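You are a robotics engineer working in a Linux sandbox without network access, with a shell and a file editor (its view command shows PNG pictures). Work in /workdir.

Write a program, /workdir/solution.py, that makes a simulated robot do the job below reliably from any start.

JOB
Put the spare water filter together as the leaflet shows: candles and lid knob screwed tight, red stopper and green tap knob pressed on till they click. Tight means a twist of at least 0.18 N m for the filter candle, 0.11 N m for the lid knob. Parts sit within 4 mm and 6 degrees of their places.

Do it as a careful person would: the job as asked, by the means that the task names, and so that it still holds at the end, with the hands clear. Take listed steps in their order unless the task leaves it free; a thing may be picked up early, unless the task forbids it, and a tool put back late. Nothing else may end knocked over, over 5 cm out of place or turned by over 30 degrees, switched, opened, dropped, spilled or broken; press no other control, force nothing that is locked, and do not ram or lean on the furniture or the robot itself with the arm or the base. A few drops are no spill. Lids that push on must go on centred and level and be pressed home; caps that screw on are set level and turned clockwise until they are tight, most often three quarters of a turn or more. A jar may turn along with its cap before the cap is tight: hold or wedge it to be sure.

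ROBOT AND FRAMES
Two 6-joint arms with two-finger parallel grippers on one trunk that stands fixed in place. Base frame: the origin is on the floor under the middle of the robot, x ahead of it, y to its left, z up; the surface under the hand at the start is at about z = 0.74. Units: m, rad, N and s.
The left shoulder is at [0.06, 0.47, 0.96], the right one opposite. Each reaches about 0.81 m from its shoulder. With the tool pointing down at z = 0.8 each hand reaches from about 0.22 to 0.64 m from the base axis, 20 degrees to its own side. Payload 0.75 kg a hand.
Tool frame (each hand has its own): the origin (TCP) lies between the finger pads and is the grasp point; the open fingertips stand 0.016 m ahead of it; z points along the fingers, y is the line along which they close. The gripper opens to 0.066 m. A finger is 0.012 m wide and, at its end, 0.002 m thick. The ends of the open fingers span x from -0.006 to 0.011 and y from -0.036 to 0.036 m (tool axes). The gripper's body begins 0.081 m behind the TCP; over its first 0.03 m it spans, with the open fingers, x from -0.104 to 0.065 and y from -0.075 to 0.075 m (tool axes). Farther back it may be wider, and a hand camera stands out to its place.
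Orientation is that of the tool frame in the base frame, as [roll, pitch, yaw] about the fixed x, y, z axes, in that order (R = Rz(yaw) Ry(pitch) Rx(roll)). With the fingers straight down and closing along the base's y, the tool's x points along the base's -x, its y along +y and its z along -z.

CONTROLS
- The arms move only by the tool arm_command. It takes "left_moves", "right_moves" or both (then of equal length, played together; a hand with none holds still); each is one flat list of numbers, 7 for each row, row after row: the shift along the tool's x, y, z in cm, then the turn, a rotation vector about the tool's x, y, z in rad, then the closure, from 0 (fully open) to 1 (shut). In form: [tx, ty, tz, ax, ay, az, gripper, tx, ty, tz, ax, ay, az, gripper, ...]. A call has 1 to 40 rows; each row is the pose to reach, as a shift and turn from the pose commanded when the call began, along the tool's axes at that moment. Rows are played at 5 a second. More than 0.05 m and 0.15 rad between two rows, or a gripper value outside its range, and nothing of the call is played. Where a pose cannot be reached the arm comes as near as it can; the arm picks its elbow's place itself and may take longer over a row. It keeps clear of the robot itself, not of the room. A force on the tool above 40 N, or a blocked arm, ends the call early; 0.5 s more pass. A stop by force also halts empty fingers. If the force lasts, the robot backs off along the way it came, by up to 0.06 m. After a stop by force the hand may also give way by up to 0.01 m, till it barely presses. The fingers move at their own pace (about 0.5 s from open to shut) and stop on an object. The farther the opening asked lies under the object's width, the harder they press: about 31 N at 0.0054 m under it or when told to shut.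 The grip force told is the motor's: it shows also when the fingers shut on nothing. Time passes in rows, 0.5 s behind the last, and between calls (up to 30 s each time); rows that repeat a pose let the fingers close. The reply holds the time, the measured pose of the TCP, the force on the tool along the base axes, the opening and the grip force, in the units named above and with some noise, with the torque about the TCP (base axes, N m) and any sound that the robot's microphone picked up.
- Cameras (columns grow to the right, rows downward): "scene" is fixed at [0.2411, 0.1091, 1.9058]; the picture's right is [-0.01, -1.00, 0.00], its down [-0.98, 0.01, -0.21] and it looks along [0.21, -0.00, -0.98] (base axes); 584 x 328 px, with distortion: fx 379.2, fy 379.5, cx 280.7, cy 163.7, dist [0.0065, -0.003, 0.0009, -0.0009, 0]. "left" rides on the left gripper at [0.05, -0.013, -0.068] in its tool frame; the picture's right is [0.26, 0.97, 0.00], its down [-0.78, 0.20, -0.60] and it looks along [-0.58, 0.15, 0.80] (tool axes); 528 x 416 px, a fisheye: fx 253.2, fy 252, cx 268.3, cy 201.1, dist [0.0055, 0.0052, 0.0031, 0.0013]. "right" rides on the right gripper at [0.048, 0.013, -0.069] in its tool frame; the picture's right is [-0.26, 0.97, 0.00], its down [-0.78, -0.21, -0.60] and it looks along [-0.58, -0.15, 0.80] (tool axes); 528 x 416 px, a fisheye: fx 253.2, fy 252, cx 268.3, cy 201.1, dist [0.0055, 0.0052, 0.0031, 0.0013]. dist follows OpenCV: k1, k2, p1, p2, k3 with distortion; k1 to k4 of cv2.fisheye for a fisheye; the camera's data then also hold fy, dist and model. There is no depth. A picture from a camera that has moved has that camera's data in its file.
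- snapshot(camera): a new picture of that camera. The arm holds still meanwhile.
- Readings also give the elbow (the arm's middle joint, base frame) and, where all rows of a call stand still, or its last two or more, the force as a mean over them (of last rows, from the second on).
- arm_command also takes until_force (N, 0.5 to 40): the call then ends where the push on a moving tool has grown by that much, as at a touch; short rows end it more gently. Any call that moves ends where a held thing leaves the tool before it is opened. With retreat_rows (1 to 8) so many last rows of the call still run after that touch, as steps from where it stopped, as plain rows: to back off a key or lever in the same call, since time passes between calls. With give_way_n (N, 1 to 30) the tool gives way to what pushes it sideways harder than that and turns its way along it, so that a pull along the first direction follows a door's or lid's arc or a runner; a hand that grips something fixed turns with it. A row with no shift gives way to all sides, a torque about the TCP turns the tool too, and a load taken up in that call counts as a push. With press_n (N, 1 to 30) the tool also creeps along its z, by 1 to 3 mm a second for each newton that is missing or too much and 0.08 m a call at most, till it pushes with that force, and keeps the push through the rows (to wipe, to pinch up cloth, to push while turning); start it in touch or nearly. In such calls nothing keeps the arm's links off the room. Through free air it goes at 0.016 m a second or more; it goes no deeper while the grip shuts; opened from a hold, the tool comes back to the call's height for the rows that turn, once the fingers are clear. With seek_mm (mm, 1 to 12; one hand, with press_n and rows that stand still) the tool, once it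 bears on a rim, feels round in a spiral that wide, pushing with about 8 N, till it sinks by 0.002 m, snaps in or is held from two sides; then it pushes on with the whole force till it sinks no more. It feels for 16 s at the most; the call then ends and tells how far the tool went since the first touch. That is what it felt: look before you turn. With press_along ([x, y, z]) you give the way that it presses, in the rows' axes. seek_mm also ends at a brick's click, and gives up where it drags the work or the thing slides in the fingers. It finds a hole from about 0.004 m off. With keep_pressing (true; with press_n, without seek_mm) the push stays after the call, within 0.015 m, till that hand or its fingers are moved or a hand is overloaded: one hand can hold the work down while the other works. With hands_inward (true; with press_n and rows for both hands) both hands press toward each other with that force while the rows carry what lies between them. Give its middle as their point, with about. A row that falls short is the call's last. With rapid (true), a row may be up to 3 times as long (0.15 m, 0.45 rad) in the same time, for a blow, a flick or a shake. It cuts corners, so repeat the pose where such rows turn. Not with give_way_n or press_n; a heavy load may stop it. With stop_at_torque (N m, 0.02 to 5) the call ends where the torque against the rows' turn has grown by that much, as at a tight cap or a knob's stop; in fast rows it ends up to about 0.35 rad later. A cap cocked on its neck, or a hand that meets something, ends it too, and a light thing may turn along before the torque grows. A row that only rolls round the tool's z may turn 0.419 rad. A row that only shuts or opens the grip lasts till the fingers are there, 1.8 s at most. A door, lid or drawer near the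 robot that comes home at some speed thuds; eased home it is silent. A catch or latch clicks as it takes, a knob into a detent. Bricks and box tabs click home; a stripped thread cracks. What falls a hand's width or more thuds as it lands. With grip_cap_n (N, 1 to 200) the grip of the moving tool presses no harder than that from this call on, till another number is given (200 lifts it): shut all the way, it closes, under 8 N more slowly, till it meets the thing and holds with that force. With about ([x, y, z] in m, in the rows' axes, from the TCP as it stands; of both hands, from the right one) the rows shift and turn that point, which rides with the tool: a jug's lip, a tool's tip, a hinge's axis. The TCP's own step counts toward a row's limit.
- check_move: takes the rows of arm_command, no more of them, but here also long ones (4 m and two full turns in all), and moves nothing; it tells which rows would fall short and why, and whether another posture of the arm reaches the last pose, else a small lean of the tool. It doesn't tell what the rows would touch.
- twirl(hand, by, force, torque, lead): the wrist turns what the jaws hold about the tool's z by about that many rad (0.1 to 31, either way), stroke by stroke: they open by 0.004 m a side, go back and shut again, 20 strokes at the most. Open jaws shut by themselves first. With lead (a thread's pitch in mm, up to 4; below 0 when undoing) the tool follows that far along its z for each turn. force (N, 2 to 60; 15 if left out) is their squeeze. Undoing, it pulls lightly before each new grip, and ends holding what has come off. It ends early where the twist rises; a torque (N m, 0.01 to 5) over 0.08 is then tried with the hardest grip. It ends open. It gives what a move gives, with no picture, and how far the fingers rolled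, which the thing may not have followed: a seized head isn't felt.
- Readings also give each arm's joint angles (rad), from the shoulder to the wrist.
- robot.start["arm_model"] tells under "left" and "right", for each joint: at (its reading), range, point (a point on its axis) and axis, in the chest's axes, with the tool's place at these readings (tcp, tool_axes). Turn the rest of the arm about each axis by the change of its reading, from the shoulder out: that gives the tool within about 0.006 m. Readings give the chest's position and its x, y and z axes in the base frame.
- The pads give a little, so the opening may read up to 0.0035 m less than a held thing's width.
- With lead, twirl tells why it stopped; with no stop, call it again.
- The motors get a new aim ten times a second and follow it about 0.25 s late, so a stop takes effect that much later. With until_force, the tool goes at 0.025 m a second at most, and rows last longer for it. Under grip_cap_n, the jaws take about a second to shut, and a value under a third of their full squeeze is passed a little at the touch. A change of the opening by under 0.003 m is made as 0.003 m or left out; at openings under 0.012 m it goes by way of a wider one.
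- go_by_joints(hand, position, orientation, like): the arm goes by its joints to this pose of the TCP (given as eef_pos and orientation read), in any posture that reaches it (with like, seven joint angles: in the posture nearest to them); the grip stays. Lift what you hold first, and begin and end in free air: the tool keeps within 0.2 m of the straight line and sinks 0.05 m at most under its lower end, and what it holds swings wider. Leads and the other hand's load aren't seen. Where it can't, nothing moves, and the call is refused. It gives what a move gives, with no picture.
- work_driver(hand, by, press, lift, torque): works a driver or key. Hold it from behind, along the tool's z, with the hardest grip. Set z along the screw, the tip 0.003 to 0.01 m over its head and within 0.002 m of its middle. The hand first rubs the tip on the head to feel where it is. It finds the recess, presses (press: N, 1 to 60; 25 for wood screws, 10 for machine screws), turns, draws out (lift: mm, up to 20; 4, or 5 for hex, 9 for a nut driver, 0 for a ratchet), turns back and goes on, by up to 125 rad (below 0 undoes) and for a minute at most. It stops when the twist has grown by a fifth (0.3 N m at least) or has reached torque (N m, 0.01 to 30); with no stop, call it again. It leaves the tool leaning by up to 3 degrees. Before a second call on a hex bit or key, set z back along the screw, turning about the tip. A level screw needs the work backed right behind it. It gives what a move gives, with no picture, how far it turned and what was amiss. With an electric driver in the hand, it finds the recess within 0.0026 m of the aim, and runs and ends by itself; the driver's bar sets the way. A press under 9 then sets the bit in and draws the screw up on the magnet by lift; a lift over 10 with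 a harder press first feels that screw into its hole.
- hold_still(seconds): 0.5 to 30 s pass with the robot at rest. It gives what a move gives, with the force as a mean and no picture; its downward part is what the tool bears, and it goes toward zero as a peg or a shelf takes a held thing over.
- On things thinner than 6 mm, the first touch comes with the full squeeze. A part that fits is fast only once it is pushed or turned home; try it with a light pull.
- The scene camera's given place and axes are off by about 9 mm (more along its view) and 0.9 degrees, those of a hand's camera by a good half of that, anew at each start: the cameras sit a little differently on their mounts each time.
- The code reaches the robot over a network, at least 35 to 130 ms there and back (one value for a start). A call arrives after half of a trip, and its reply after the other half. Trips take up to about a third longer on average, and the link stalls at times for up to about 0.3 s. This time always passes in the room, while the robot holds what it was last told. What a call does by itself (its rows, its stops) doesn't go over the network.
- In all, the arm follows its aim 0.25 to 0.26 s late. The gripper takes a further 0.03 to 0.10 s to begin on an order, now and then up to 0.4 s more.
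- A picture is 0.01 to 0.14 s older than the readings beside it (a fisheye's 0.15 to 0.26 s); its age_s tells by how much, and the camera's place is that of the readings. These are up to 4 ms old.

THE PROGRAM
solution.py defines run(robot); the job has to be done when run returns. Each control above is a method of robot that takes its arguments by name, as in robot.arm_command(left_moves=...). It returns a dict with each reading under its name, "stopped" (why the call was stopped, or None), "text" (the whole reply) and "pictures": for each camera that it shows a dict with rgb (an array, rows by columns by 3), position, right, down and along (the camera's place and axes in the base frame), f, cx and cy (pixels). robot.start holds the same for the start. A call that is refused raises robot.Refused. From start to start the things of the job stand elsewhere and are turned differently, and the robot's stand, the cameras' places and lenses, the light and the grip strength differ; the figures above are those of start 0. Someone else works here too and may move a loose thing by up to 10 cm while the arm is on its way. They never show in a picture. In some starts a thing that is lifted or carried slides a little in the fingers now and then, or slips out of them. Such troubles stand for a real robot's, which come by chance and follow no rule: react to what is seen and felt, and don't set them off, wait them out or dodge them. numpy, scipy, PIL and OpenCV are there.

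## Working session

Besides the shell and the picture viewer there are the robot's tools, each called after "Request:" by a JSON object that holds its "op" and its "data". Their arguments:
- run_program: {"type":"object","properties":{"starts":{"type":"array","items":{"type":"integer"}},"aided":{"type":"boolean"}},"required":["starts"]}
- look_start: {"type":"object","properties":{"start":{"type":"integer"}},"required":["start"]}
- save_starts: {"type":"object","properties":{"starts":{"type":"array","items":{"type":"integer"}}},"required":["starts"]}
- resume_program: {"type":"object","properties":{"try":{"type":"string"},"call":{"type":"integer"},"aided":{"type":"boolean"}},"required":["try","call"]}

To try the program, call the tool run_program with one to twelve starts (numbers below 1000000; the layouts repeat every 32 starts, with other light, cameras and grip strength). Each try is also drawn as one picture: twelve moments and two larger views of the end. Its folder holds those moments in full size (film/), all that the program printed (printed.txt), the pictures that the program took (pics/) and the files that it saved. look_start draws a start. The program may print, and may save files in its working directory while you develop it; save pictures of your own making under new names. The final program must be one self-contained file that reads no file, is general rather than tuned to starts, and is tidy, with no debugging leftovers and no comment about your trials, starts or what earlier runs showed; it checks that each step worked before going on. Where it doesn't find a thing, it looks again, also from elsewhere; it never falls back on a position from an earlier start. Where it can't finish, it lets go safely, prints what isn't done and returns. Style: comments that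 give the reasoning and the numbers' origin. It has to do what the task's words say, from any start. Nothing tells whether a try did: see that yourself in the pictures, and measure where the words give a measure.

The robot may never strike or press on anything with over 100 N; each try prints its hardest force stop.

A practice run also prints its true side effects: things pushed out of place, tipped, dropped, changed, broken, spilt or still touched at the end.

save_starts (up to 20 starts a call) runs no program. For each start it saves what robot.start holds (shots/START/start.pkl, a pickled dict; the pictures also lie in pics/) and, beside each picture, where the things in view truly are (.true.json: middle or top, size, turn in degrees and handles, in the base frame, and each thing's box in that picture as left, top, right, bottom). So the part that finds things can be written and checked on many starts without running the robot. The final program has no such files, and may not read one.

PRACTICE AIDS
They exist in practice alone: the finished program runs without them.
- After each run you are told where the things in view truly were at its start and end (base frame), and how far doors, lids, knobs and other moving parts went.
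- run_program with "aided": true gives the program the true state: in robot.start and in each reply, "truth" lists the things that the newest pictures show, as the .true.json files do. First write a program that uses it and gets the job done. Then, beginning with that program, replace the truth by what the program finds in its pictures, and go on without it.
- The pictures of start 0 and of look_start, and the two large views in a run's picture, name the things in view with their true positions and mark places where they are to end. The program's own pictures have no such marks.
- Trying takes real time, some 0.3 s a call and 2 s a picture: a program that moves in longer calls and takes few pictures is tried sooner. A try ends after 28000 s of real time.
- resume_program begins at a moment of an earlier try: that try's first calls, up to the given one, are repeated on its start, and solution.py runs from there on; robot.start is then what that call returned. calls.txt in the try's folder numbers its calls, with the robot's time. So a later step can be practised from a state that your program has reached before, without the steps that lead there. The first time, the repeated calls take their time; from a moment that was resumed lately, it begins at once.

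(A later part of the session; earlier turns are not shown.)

```bash
cd /workdir && wc -l src/*.py exp/*.py && cat mk.sh lg.sh
```

```text
    90 src/a_geometry.py
   221 src/b_arm.py
   235 src/c_parts.py
   416 src/d_vision.py
   371 src/e_plan.py
   197 src/f_hands.py
    51 src/g_job.py
    24 exp/col.py
    62 exp/dev.py
    76 exp/devjob.py
    20 exp/e1.py
    38 exp/e2.py
    29 exp/e3.py
    26 exp/e4.py
    33 exp/e5.py
    16 exp/e6.py
    18 exp/e7.py
    13 exp/e8.py
    55 exp/lib0.py
    53 exp/p1.py
    11 exp/p2.py
    10 exp/t1.py
    17 exp/t10.py
    24 exp/t11.py
     6 exp/t12.py
     7 exp/t13.py
    24 exp/t14.py
    30 exp/t15.py
    13 exp/t16.py
    15 exp/t17.py
    15 exp/t2.py
    48 exp/t3.py
    46 exp/t4.py
    12 exp/t5.py
    38 exp/t6.py
    20 exp/t7.py
    14 exp/t8.py
    31 exp/t9.py
   175 exp/vis0.py
  2600 total
#!/bin/bash
# mk.sh exp/eN.py : dev build ; mk.sh : final build
cd /workdir; if [ -n "$1" ]; then cat src/*.py exp/dev.py exp/devjob.py "$1" > solution.py; else cat src/*.py > solution.py; fi; python3 -m py_compile solution.py
#!/bin/bash
# lg.sh RUN [tail lines]
for d in /workdir/runs/$1*; do echo "== $(basename $d)"; grep -v '^  *\^\|^    \|File "/.*in g$' $d/log.txt | tail -n ${2:-40} | cut -c1-${3:-220}; done
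```

```bash
cd /workdir && cat src/a_geometry.py src/b_arm.py
```

```text
import re

import cv2
import numpy as np
from scipy.optimize import least_squares
from scipy.spatial.transform import Rotation

MM = 0.001
DEG = np.pi / 180
UP = np.array([0.0, 0.0, 1.0])


class Trouble(Exception):
    """A step that could not be done; the message says which and why."""


# ----------------------------------------------------------------------------
# Rigid motions. Poses are 4x4 matrices; leading axes hold batches of them.
# ----------------------------------------------------------------------------

def shift(x=0.0, y=0.0, z=0.0):
    place = np.stack(np.broadcast_arrays(x, y, z), -1)
    T = np.tile(np.eye(4), place.shape[:-1] + (1, 1))
    T[..., :3, 3] = place
    return T


def spin(axis, angle):
    """A turn about the axis 'x', 'y' or 'z'."""
    angle = np.asarray(angle, float)
    i, j = {"x": (1, 2), "y": (2, 0), "z": (0, 1)}[axis]
    T = np.tile(np.eye(4), angle.shape + (1, 1))
    T[..., i, i] = T[..., j, j] = np.cos(angle)
    T[..., j, i] = np.sin(angle)
    T[..., i, j] = -np.sin(angle)
    return T


def pose(place, axes):
    T = np.eye(4)
    T[:3, :3], T[:3, 3] = axes, place
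    return T


def inv(T):
    U = np.array(T, float)
    U[..., :3, :3] = np.swapaxes(T[..., :3, :3], -1, -2)
    U[..., :3, 3] = -np.einsum("...ji,...j->...i", T[..., :3, :3], T[..., :3, 3])
    return U


def apply(T, points):
    points = np.asarray(points, float)
    if points.ndim == 1:
        return T[..., :3, :3] @ points + T[..., :3, 3]
    return points @ np.swapaxes(T[..., :3, :3], -1, -2) + T[..., None, :3, 3]


def twist(x):
    """The pose for six numbers: a shift, then a rotation vector."""
    return pose(x[:3], cv2.Rodrigues(np.array(x[3:6], float))[0])


def untwist(T):
    return np.r_[T[:3, 3], Rotation.from_matrix(T[:3, :3]).as_rotvec()]


def norm(v):
    return np.linalg.norm(v, axis=-1)


def unit(v):
    return v / (norm(v)[..., None] + 1e-12)


def wrap(angle):
    return (angle + np.pi) % (2 * np.pi) - np.pi


def angle_between(a, b):
    return np.arctan2(norm(np.cross(a, b)), np.sum(a * b, -1))


def turn_onto(a, b):
    """The smallest turn that takes direction a to direction b."""
    return twist(np.r_[0, 0, 0, unit(np.cross(a, b)) * angle_between(a, b)])


def millimetres(*rows):
    return np.array(rows, float) * MM


# ----------------------------------------------------------------------------
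# The arms
# ----------------------------------------------------------------------------

# Link lengths, and the angle by which the upper arm's dog-leg sets the elbow off, as in robot.start["arm_model"].
UPPER_ARM, FOREARM, HAND, DOG_LEG = 0.3059, 0.3, 0.1997, 0.1974
SHOULDER = {"left": np.array([0.06, 0.47, 0.96]), "right": np.array([0.06, -0.47, 0.96])}
# Waist, shoulder, elbow, forearm roll, wrist pitch, wrist roll. These ranges lie inside the robot's own: they keep the
# elbow and the wrist from straightening (singular), and the hand from folding onto the forearm.
JOINT_LOW = np.array([-1.2, -1.5, 0.40, -2.2, 0.25, -2.9])
JOINT_HIGH = np.array([2.0, 1.21, 2.75, 2.2, 1.95, 2.9])
FULL_OPENING = 0.066
# The hand cameras' places in the tool frame as the robot gives them (shift, rotation vector).
GIVEN_MOUNT = {"left": twist([0.0479, -0.0127, -0.07, -0.5434, -0.4185, 1.2642]),
               "right": twist([0.0479, 0.0127, -0.07, -0.4477, -0.5825, 1.7592])}
# Half the play that friction leaves each joint when its aim is ramped to and fro (rad), without the shoulder's load.
DEAD_BAND = np.array([2.5, -1.5, 4.0, 2.3, 3.5, 2.0]) * 1e-3


class Link:
    """The robot and its newest readings."""

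    def __init__(self, robot):
        self.robot = robot
        self.reply = robot.start
        self.sounds = []

    def call(self, control, **arguments):
        reply = getattr(self.robot, control)(**arguments)
        if "left_eef_pos" in reply:
            self.reply = reply
        self.sounds += re.findall(r"click|crack|thud", reply["text"])
        return reply


class Arm:
    """One arm, addressed in true poses.

    The joints read off by constant angles and the shoulder stands a little off its place, so the true pose of the
    tool is base * (ideal arm at reading + offsets). Both, and the camera's mount, are found by calibrate().
    """

    def __init__(self, link, side):
        self.link, self.side = link, side
        self.sign = 1 if side == "right" else -1
        self.shoulder = SHOULDER[side]
        self.offsets, self.base, self.mount = np.zeros(6), np.eye(4), GIVEN_MOUNT[side]
        self.cast = np.zeros(3)
        self.aim, self.sag = self.q, np.zeros(6)
        self.closure = 0.0
        self.held = None

    # Kinematics

    def chain(self, q):
        """The frames after each joint of the ideal arm; the last is the tool's."""
        q = np.asarray(q, float)
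        waist = shift(*self.shoulder) @ spin("z", self.sign * q[..., 0])
        upper = waist @ spin("y", q[..., 1] + DOG_LEG)
        elbow = upper @ shift(z=UPPER_ARM) @ spin("y", q[..., 2] - DOG_LEG)
        roll = elbow @ shift(z=FOREARM) @ spin("z", self.sign * q[..., 3])
        wrist = roll @ spin("y", q[..., 4])
        return waist, upper, elbow, roll, wrist, wrist @ spin("z", self.sign * q[..., 5]) @ shift(z=HAND)

    def ideal_ik(self, T):
        """Joint angles of the ideal arm with the elbow up; NaN beyond its reach."""
        wrist = T[..., :3, 3] - HAND * T[..., :3, 2] - self.shoulder
        d = norm(wrist)
        waist = np.arctan2(wrist[..., 1], wrist[..., 0])
        line = np.arctan2(norm(wrist[..., :2]), wrist[..., 2])
        with np.errstate(invalid="ignore"):
            upper = line - np.arccos((UPPER_ARM**2 + d * d - FOREARM**2) / (2 * UPPER_ARM * d))
            fore = line + np.arccos((FOREARM**2 + d * d - UPPER_ARM**2) / (2 * FOREARM * d))
        M = spin("y", -fore) @ spin("z", -waist) @ T
        return np.stack([self.sign * waist, upper - DOG_LEG, fore - upper + DOG_LEG,
                         self.sign * np.arctan2(M[..., 1, 2], M[..., 0, 2]),
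                         np.arctan2(norm(M[..., :2, 2]), M[..., 2, 2]),
                         self.sign * np.arctan2(M[..., 2, 1], -M[..., 2, 0])], -1)

    def fk(self, q):
        return self.base @ self.chain(q + self.offsets)[-1]

    def ik(self, T):
        return self.ideal_ik(inv(self.base) @ T) - self.offsets

    def strain(self, q):
        """How awkward a posture is: 0 well inside the joints' ranges, infinite outside them."""
        room = np.minimum(q - JOINT_LOW, JOINT_HIGH - q)
        cost = (np.clip(1 - room / [0.2, 0.2, 0.3, 0.9, 0.4, 0.4], 0, 1) ** 2).sum(-1)
        return np.where((room >= 0).all(-1), cost, np.inf)

    # Readings

    def reading(self, name):
        return self.link.reply[f"{self.side}_{name}"]

    @property
    def q(self):
        """The joint readings, taken from the pose reading, which is the less noisy of the two."""
        axes = Rotation.from_euler("xyz", self.reading("orientation")).as_matrix()
        q = self.ideal_ik(pose(self.reading("eef_pos"), axes))
        coarse = np.delete(np.array(self.reading("joint angles"), float), 2)
        return q if abs(q - coarse).max() < 0.03 else coarse

    @property
    def tool(self):
        return self.fk(self.q)

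    @property
    def width(self):
        return self.reading("grip_width")

    # Motion

    def rows(self, aims, closures):
        """Rows for arm_command that lead through these joint aims."""
        steps = inv(self.chain(self.aim)[-1]) @ self.chain(aims)[-1]
        turns = Rotation.from_matrix(steps[:, :3, :3]).as_rotvec()
        return np.c_[steps[:, :3, 3] * 100, turns, np.broadcast_to(closures, len(aims))].ravel().tolist()

    def play(self, aims, closures=None, **options):
        """One arm_command. Returns why it was stopped, or None."""
        closures = np.atleast_1d(self.closure if closures is None else closures)
        before = self.q
        reply = self.link.call("arm_command", **{f"{self.side}_moves": self.rows(aims, closures)}, **options)
        self.closure = float(closures[-1])
        if reply["stopped"] or "press_n" in options:
            self.lose_aim()
        else:
            self.learn_sag(before, aims)
        return reply["stopped"]

    def lose_aim(self):
        """After a stop or a press the robot has put the commanded pose where the tool is."""
        self.aim = self.q
        self.sag = np.clip(self.sag, -self.band(), self.band())

    def band(self):
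        """Friction lets each joint rest this far (rad) to either side of its aim; the shoulder's grows with its load."""
        reach = norm((self.chain(self.q)[3][:3, 3] - self.shoulder)[:2])
        return DEAD_BAND + [0, 0.028 * reach, 0, 0, 0, 0]

    def learn_sag(self, before, aims):
        """A joint that has just been driven along trails its aim by sag + heading * band."""
        line = np.vstack([self.aim, aims])
        band, lag = self.band(), aims[-1] - self.q
        rest = before.copy()
        heading = np.zeros(6)
        for aim in line[1:]:
            pulled = np.clip(rest, aim - self.sag - band, aim - self.sag + band)
            heading = np.where(pulled != rest, np.sign(pulled - rest), heading)
            rest = pulled
        driven = (heading != 0) & (abs(line[-1] - self.sag - rest) > 0.9 * band)
        self.sag = np.where(driven, lag - heading * band, np.clip(self.sag, lag - band, lag + band))
        self.aim = aims[-1]

    def follow(self, path, speed=0.04, **options):
        """Play a line through joint aims, easing in and out; speed is in m a row."""
        path = np.vstack([self.aim, path])
        fine = np.vstack([np.linspace(a, b, 24, endpoint=False) for a, b in zip(path, path[1:])] + [path[-1]])
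        T = self.chain(fine)[-1]
        cosine = (np.einsum("nij,nij->n", T[1:, :3, :3], T[:-1, :3, :3]) - 1) / 2
        effort = np.maximum(norm(np.diff(T[:, :3, 3], axis=0)) / speed,
                            np.arccos(np.clip(cosine, -1, 1)) / min(0.12, 5 * speed))
        length = np.r_[0, np.cumsum(effort + 1e-9)]
        pace = np.ones(int(np.ceil(length[-1])))
        if len(pace) > 2:
            pace = np.r_[0.3, 0.7, pace[2:], 0.7, 0.3]
        marks = np.cumsum(pace) / pace.sum() * length[-1]
        aims = np.stack([np.interp(marks, length, column) for column in fine.T], 1)
        # 20 rows of 0.12 rad keep a call's rotation vectors clear of their wrap at pi.
        for start in range(0, len(aims), 20):
            stopped = self.play(aims[start:start + 20], **options)
            if stopped:
                return stopped
        return None

    def glide(self, T, speed=0.02, **options):
        """Move the tool along a straight line to T, each joint aimed ahead by its friction."""
        start = self.tool
        step = untwist(inv(start) @ T)
        count = int(norm(step[:3]) / 0.015 + norm(step[3:]) / 0.1) + 1
        line = self.ik(np.array([start @ twist(step * (k + 1) / count) for k in range(count)]))
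        if not np.isfinite(line).all():
            raise Trouble(f"a straight move leaves the {self.side} arm's reach")
        line[:, 5] = np.unwrap(np.r_[self.q[5], line[:, 5]])[1:]
        return self.follow(self.lead(line), speed, **options)

    def lead(self, line):
        """Aims that make the joints follow this line; one that has next to no way to go is left alone."""
        heading = np.sign(np.diff(np.vstack([self.q, line]), axis=0))
        matters = abs(line - self.q) > 2e-3
        return np.where(matters, line + self.sag + heading * self.band(), self.aim)

    def settle(self, T, tolerance=1.2 * MM):
        """Glide to T until the readings agree; a turn counts by what it does 0.1 m from the TCP."""
        for _ in range(4):
            miss = untwist(inv(T) @ self.tool)
            if max(norm(miss[:3]), 0.1 * norm(miss[3:])) < tolerance or self.glide(T):
                return

    def trim(self, point, goal):
        """Bring a point that rides with the tool over goal with the wrist alone, whose steps are the finest."""
        for _ in range(6):
            q, T = self.q, self.tool
            miss = (goal - apply(T, point))[:2]
            if norm(miss) < 0.35 * MM:
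                return
            moved = self.fk(q + 1e-4 * np.eye(6)[3:])
            slope = (apply(moved, point) - apply(T, point))[:, :2].T / 1e-4
            step = np.linalg.solve(slope.T @ slope + np.diag([1e-3, 1e-3, 0.1]), slope.T @ miss)
            step = np.r_[0, 0, 0, np.clip(step, -0.02, 0.02)]
            aim = np.where(abs(step) > 1e-3, q + step + self.sag + np.sign(step) * self.band(), self.aim)
            if self.play(aim[None]):
                return

    def grip(self, opening, **options):
        closure = float(np.clip(1 - opening / FULL_OPENING, 0, 1))
        self.play(np.array([self.aim] * 2), closure, **options)
```

```bash
cd /workdir && cat src/c_parts.py
```

```text
# ----------------------------------------------------------------------------
# Shapes. Lengths are given in mm, measured from the parts' outlines in hand-camera pictures.
# ----------------------------------------------------------------------------

TABLE = 0.74


def circle(count):
    angles = np.linspace(0, 2 * np.pi, int(count), endpoint=False)
    return np.c_[np.cos(angles), np.sin(angles), 0 * angles]


class Solid:
    """A solid of revolution about the z axis of `at`; its (radius, height) profile runs with the material on the left."""

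    CELL, BORDER = 0.5 * MM, 50 * MM

    def __init__(self, profile, colour=None, at=np.eye(4)):
        self.profile, self.colour, self.at, self.back = millimetres(*profile), colour, at, inv(at)
        self.edges = np.diff(self.profile, axis=0)
        self.normals = unit(self.edges[:, ::-1] * [1, -1])
        self.field = None

    def distance(self, points):
        """Signed distance from the surface, looked up in a table; it levels off at BORDER."""
        if self.field is None:
            corners = (self.profile + self.BORDER) / self.CELL
            whole = np.vstack([corners, (corners * [-1, 1] + [2 * self.BORDER / self.CELL, 0])])
            inside = np.zeros(np.ceil(corners.max(0) + self.BORDER / self.CELL).astype(int)[::-1], np.uint8)
            cv2.fillPoly(inside, list(np.round(whole).astype(np.int32).reshape(2, -1, 2)), 1)
            self.field = self.CELL * (cv2.distanceTransform(1 - inside, cv2.DIST_L2, 5)
                                      - cv2.distanceTransform(inside, cv2.DIST_L2, 5))
        p = apply(self.back, points)
        cells = [np.clip((v + self.BORDER) / self.CELL + 0.5, 0, n - 1).astype(int)
                 for v, n in zip((p[:, 2], np.hypot(p[:, 0], p[:, 1])), self.field.shape)]
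        return self.field[cells[0], cells[1]]

    def hides(self, points, eye):
        """Which points this solid hides from the eye: the rays are cut with each cone and disc of its surface."""
        p = apply(self.back, points)
        ray = apply(self.back, eye) - p
        length = norm(ray)[:, None]
        (px, py, pz), (dx, dy, dz) = p.T[:, :, None], (ray / length).T[:, :, None]
        (r0, z0), (dr, rise) = self.profile[:-1].T, self.edges.T
        with np.errstate(all="ignore"):
            t = (z0 - pz) / dz
            along = (np.hypot(px + t * dx, py + t * dy) - r0) / dr
            hit = (rise == 0) & (t > MM) & (t < length) & (along > 0) & (along < 1)
            slope = dr / rise
            r = r0 + slope * (pz - z0)
            a, b = dx * dx + dy * dy - (slope * dz) ** 2, px * dx + py * dy - r * slope * dz
            root = np.sqrt(b * b - a * (px * px + py * py - r * r))
            for t in ((-b - root) / a, (-b + root) / a):
                along = (pz + t * dz - z0) / rise
                hit |= (t > MM) & (t < length) & (along > 0) & (along < 1)
        return hit.any(1)

    def skin(self, gap=4 * MM):
        rings = [start + edge * f for start, edge in zip(self.profile, self.edges)
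                 for f in np.arange(0, 1, min(1, 3 * gap / norm(edge)))]
        return apply(self.at, np.vstack([circle(1 + 2 * np.pi * r / gap) * r + UP * z for r, z in rings]))

    def outline(self, eye, gap):
        """Points where the surface turns away from the eye, and the directions that lead out of the silhouette."""
        eye = apply(self.back, eye)
        points, outward = [], []
        for i, (r, z) in enumerate(self.profile[:-1]):
            before, after = self.normals[i - 1], self.normals[i]
            if r > 0 and before[0] * after[1] - before[1] * after[0] > 0:
                e = circle(np.clip(2 * np.pi * r / gap, 16, 120))
                p = e * r + UP * z
                n0, n1 = e * before[0] + UP * before[1], e * after[0] + UP * after[1]
                turns = (n0 * (eye - p)).sum(1) * (n1 * (eye - p)).sum(1) < 0
                points.append(p[turns])
                outward.append(across(e[:, [1, 0, 2]] * [-1, 1, 0], eye - p, n0 + n1)[turns])
            cosine = (r - after[1] * (eye[2] - z) / max(after[0], 1e-9)) / (norm(eye[:2]) + 1e-9)
            if after[0] > 0.1 and abs(cosine) < 1:
                count = max(1, int(norm(self.edges[i]) / gap))
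                line = self.profile[i] + (np.arange(count)[:, None] + 0.5) / count * self.edges[i]
                for angle in np.arctan2(eye[1], eye[0]) + np.arccos(cosine) * np.array([1, -1]):
                    e = np.array([np.cos(angle), np.sin(angle), 0])
                    points.append(line[:, :1] * e + line[:, 1:] * UP)
                    outward.append(np.tile(e * after[0] + UP * after[1], (count, 1)))
        points, outward = apply(self.at, np.vstack(points)), np.vstack(outward) @ self.at[:3, :3].T
        return points, outward


class Ring:
    """A circle on a surface where a colour ends. `facing` is the surface's normal and `outward` leads out of the colour,
    both as (radial, axial)."""

    def __init__(self, radius, height, facing, outward, colour, at=np.eye(4)):
        self.radius, self.height, self.colour, self.at = radius * MM, height * MM, colour, at
        self.facing, self.outward = facing, outward

    def outline(self, eye, gap):
        e = circle(np.clip(2 * np.pi * self.radius / gap, 16, 120))
        p = e * self.radius + UP * self.height
        sight = unit(apply(inv(self.at), eye) - p)
        seen = ((e * self.facing[0] + UP * self.facing[1]) * sight).sum(1) > 0.25
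        outward = across(e[:, [1, 0, 2]] * [-1, 1, 0], sight, e * self.outward[0] + UP * self.outward[1])
        return apply(self.at, p[seen]), outward[seen] @ self.at[:3, :3].T


def across(tangent, sight, side):
    """The direction across an edge as the eye sees it, toward the given side."""
    n = unit(np.cross(tangent, sight))
    return n * np.sign((n * side).sum(1))[:, None]


class Block:
    """A box between two corners."""

    def __init__(self, low, high, colour=None, at=np.eye(4)):
        (self.low, self.high), self.colour, self.at, self.back = millimetres(low, high), colour, at, inv(at)

    def distance(self, points):
        p = apply(self.back, points)
        out = np.maximum(self.low - p, p - self.high)
        return norm(np.maximum(out, 0)) + np.minimum(out.max(1), 0)

    def hides(self, points, eye):
        p = apply(self.back, points)
        with np.errstate(all="ignore"):
            t = (np.array([self.low, self.high])[:, None] - p) / (apply(self.back, eye) - p)
        return np.maximum(t.min(0).max(1), 0.01) < np.minimum(t.max(0).min(1), 1)

    def skin(self, gap=8 * MM):
        axes = [np.linspace(a, b, int((b - a) / gap) + 2) for a, b in zip(self.low, self.high)]
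        p = np.stack(np.meshgrid(*axes), -1).reshape(-1, 3)
        return apply(self.at, p[((p == self.low) | (p == self.high)).sum(1) >= 2])

    def outline(self, eye, gap):
        """The border of the -y face: that of a thin sheet seen from its front."""
        (x0, y, z0), (x1, _, z1) = self.low, self.high
        corners = apply(self.at, [(x0, y, z0), (x1, y, z0), (x1, y, z1), (x0, y, z1)])
        sides = np.repeat(np.roll(corners, -1, 0) - corners, 20, 0)
        points = np.repeat(corners, 20, 0) + sides * np.tile(np.linspace(0.05, 0.95, 20), 4)[:, None]
        return points, across(sides, eye - points, points - corners.mean(0))


def cylinder(radius, low, high, colour=None, at=np.eye(4)):
    return Solid([(0, low), (radius, low), (radius, high), (0, high)], colour, at)


class Kind:
    """A sort of thing: the solids it takes up, the marks by which it is seen (its solids, if none are given), and
    the keys, marks which show how a round thing is turned."""

    def __init__(self, name, solids, marks=None, keys=()):
        self.name, self.solids, self.marks, self.keys = name, solids, marks or solids, list(keys)
        self.skin = np.vstack([solid.skin() for solid in solids])
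        self.low, self.high = self.skin.min(0), self.skin.max(0)
        self.middle = (self.low + self.high) / 2
        self.reach = norm(self.skin - self.middle).max()
        self.radius, self.height = self.high[0], self.high[2]
        self.rests = [np.eye(4)]


class Thing:
    """A thing of the job. T is its pose in the base frame, or in the tool frame while an arm holds it."""

    def __init__(self, kind, T):
        self.kind, self.T = kind, T
        self.arm = None
        self.fitted = False
        self.marks = kind.marks

    @property
    def name(self):
        return self.kind.name

    @property
    def middle(self):
        return apply(self.T, self.kind.middle)

    def distance(self, points):
        p = apply(inv(self.T), points)
        return np.min([solid.distance(p) for solid in self.kind.solids], 0)


def lying(height, droop=0.0):
    """On its side, the axis along x; `height` is that of the thing's origin, `droop` the tilt of its top."""
    return shift(z=height * MM) @ spin("y", np.pi / 2 + droop)


# Each thing's origin is on its axis at its lowest point as built in; z is up. The crock's tap points along -y, and
# the leaflet has the chamber's candle sockets on the tap's side and the stopper's hole opposite.
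PEG = shift(0, -0.120, 0.054)
STOPPER_HOLE = shift(0, 0.036, 0.0065)
SOCKETS = [shift(x, -0.012, 0.0065) for x in (-0.030, 0.030)]
HOLDER_HOLES = [shift(x, 0, 0.016) for x in (-0.062, 0.0023, 0.0623)]
SIDEWAYS, UPWARD = (1, 0), (0, 1)

TAP = [cylinder(8, 78, 112, "white", shift(z=0.040) @ spin("x", np.pi / 2)),
       Solid([(0, -38), (5, -38), (10, -22), (10, 0), (4, 0), (4, 9), (0, 9)], "white", PEG)]
CROCK_SHELL = Solid([(0, 0), (74, 0), (78, 5), (78, 120), (72, 120), (72, 7), (0, 7)])
CROCK = Kind("crock", [CROCK_SHELL] + TAP, [Solid([(0, 2), (74.4, 2), (77.8, 5.3), (78, 119.5), (0, 119.5)], "cream")], TAP)
CHAMBER = Kind("upper chamber",
               [Solid([(0, 0), (62, 0), (62, 10), (75, 11), (76, 95), (72, 95), (72, 14), (59, 13), (59, 4), (0, 4)])],
               [Solid([(0, 0), (62, 0), (62, 10), (75, 11.7), (76, 95), (0, 95)], "sky")],
               [Ring(9.5, 0, UPWARD, SIDEWAYS, "brass", socket) for socket in SOCKETS])
LID_BODY = Solid([(0, 0), (68, 0), (68, 8), (77, 8), (77, 10.3), (11.2, 18), (11.2, 34), (0, 34)], "sky")
LID = Kind("lid", [LID_BODY, cylinder(3, 34, 44)], [LID_BODY])
COLLAR = Kind("collar", [Solid([(66.2, 0), (71, 0), (71, 8), (80.8, 8), (80.5, 19.7), (66.2, 19.7), (66.2, 0)], "blue")])
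CARTRIDGE = Kind("cartridge", [Solid([(0, 0), (21.8, 0), (21.8, 74), (20, 76), (0, 76)], "white")])
SEAL = Kind("seal", [Solid([(9.7, 0), (18.2, 0), (18.2, 10), (9.7, 10), (9.7, 0)], "black")])
TAP_KNOB = Kind("tap knob", [Solid([(0, 0), (11.8, 0), (11.3, 19), (0, 19)], "green")])
LID_KNOB = Kind("lid knob", [cylinder(15.5, 0, 21, "black")])
STOPPER = Kind("stopper", [Solid([(0, 0), (4.5, 0), (4.5, 6), (11, 6), (11, 10), (7, 10), (7, 41), (0, 41)], "red")])
CANDLE_BODY = Solid([(0, 0), (4, 0), (4, 8), (18, 8), (18, 18), (17.3, 18), (17.3, 72), (16.4, 76), (14.3, 79.2), (11, 81.4),
                     (7, 82), (0, 82)], "candle")
CANDLE = Kind("candle", [CANDLE_BODY], [CANDLE_BODY, Ring(18, 18, SIDEWAYS, UPWARD, "blue")])
HOLDER = Kind("holder", [Block((-90, -28, 0), (90, 28, 16))],
              [Ring(5.5, 0, UPWARD, SIDEWAYS, "hole", hole) for hole in HOLDER_HOLES])
LEAFLET_SHEET = Block((-210, 0, 0), (210, 4, 297), "white", shift(y=-0.0965) @ spin("x", -27 * DEG))
LEAFLET = Kind("leaflet", [LEAFLET_SHEET, Block((-210, -20, 0), (210, 96, 140))], [LEAFLET_SHEET])
STOPPER.rests = [lying(12.2, 7.4 * DEG)]
CANDLE.rests = [lying(18.5, 1.5 * DEG)]
STOPPER.stud, CANDLE.stud = 6 * MM, 8.5 * MM

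# A finger's cross-sections in the tool frame: z, then x from and to, then y from and to beyond half the opening.
FINGER = millimetres((15.1, -0.8, 9.4, -0.1, 0), (5.2, -4.7, 12, 1.1, 3.5), (-14.9, -10.7, 15.5, 2.4, 13.4),
                     (-38.6, -19.1, 20.6, 4.7, 22.5), (-46.8, -21.9, 28.1, 5.4, 23.7), (-53.4, -24.3, 28.7, 6.1, 24.3),
                     (-63, -20, 22, 7, 26), (-81, -20, 20, 7, 27))


def finger_corners(opening, steps):
    """The four long edges of both fingers, as an array of finger, section, corner, xyz."""
    marks = np.arange(0, len(FINGER) - 1 + 1e-9, 1 / steps)
    z, x0, x1, y0, y1 = (np.interp(marks, np.arange(len(FINGER)), column) for column in FINGER.T)
    return np.array([np.stack([np.c_[x, side * (y + opening / 2), z]
                               for x, y in ((x0, y0), (x1, y0), (x1, y1), (x0, y1))], 1) for side in (1, -1)])
```

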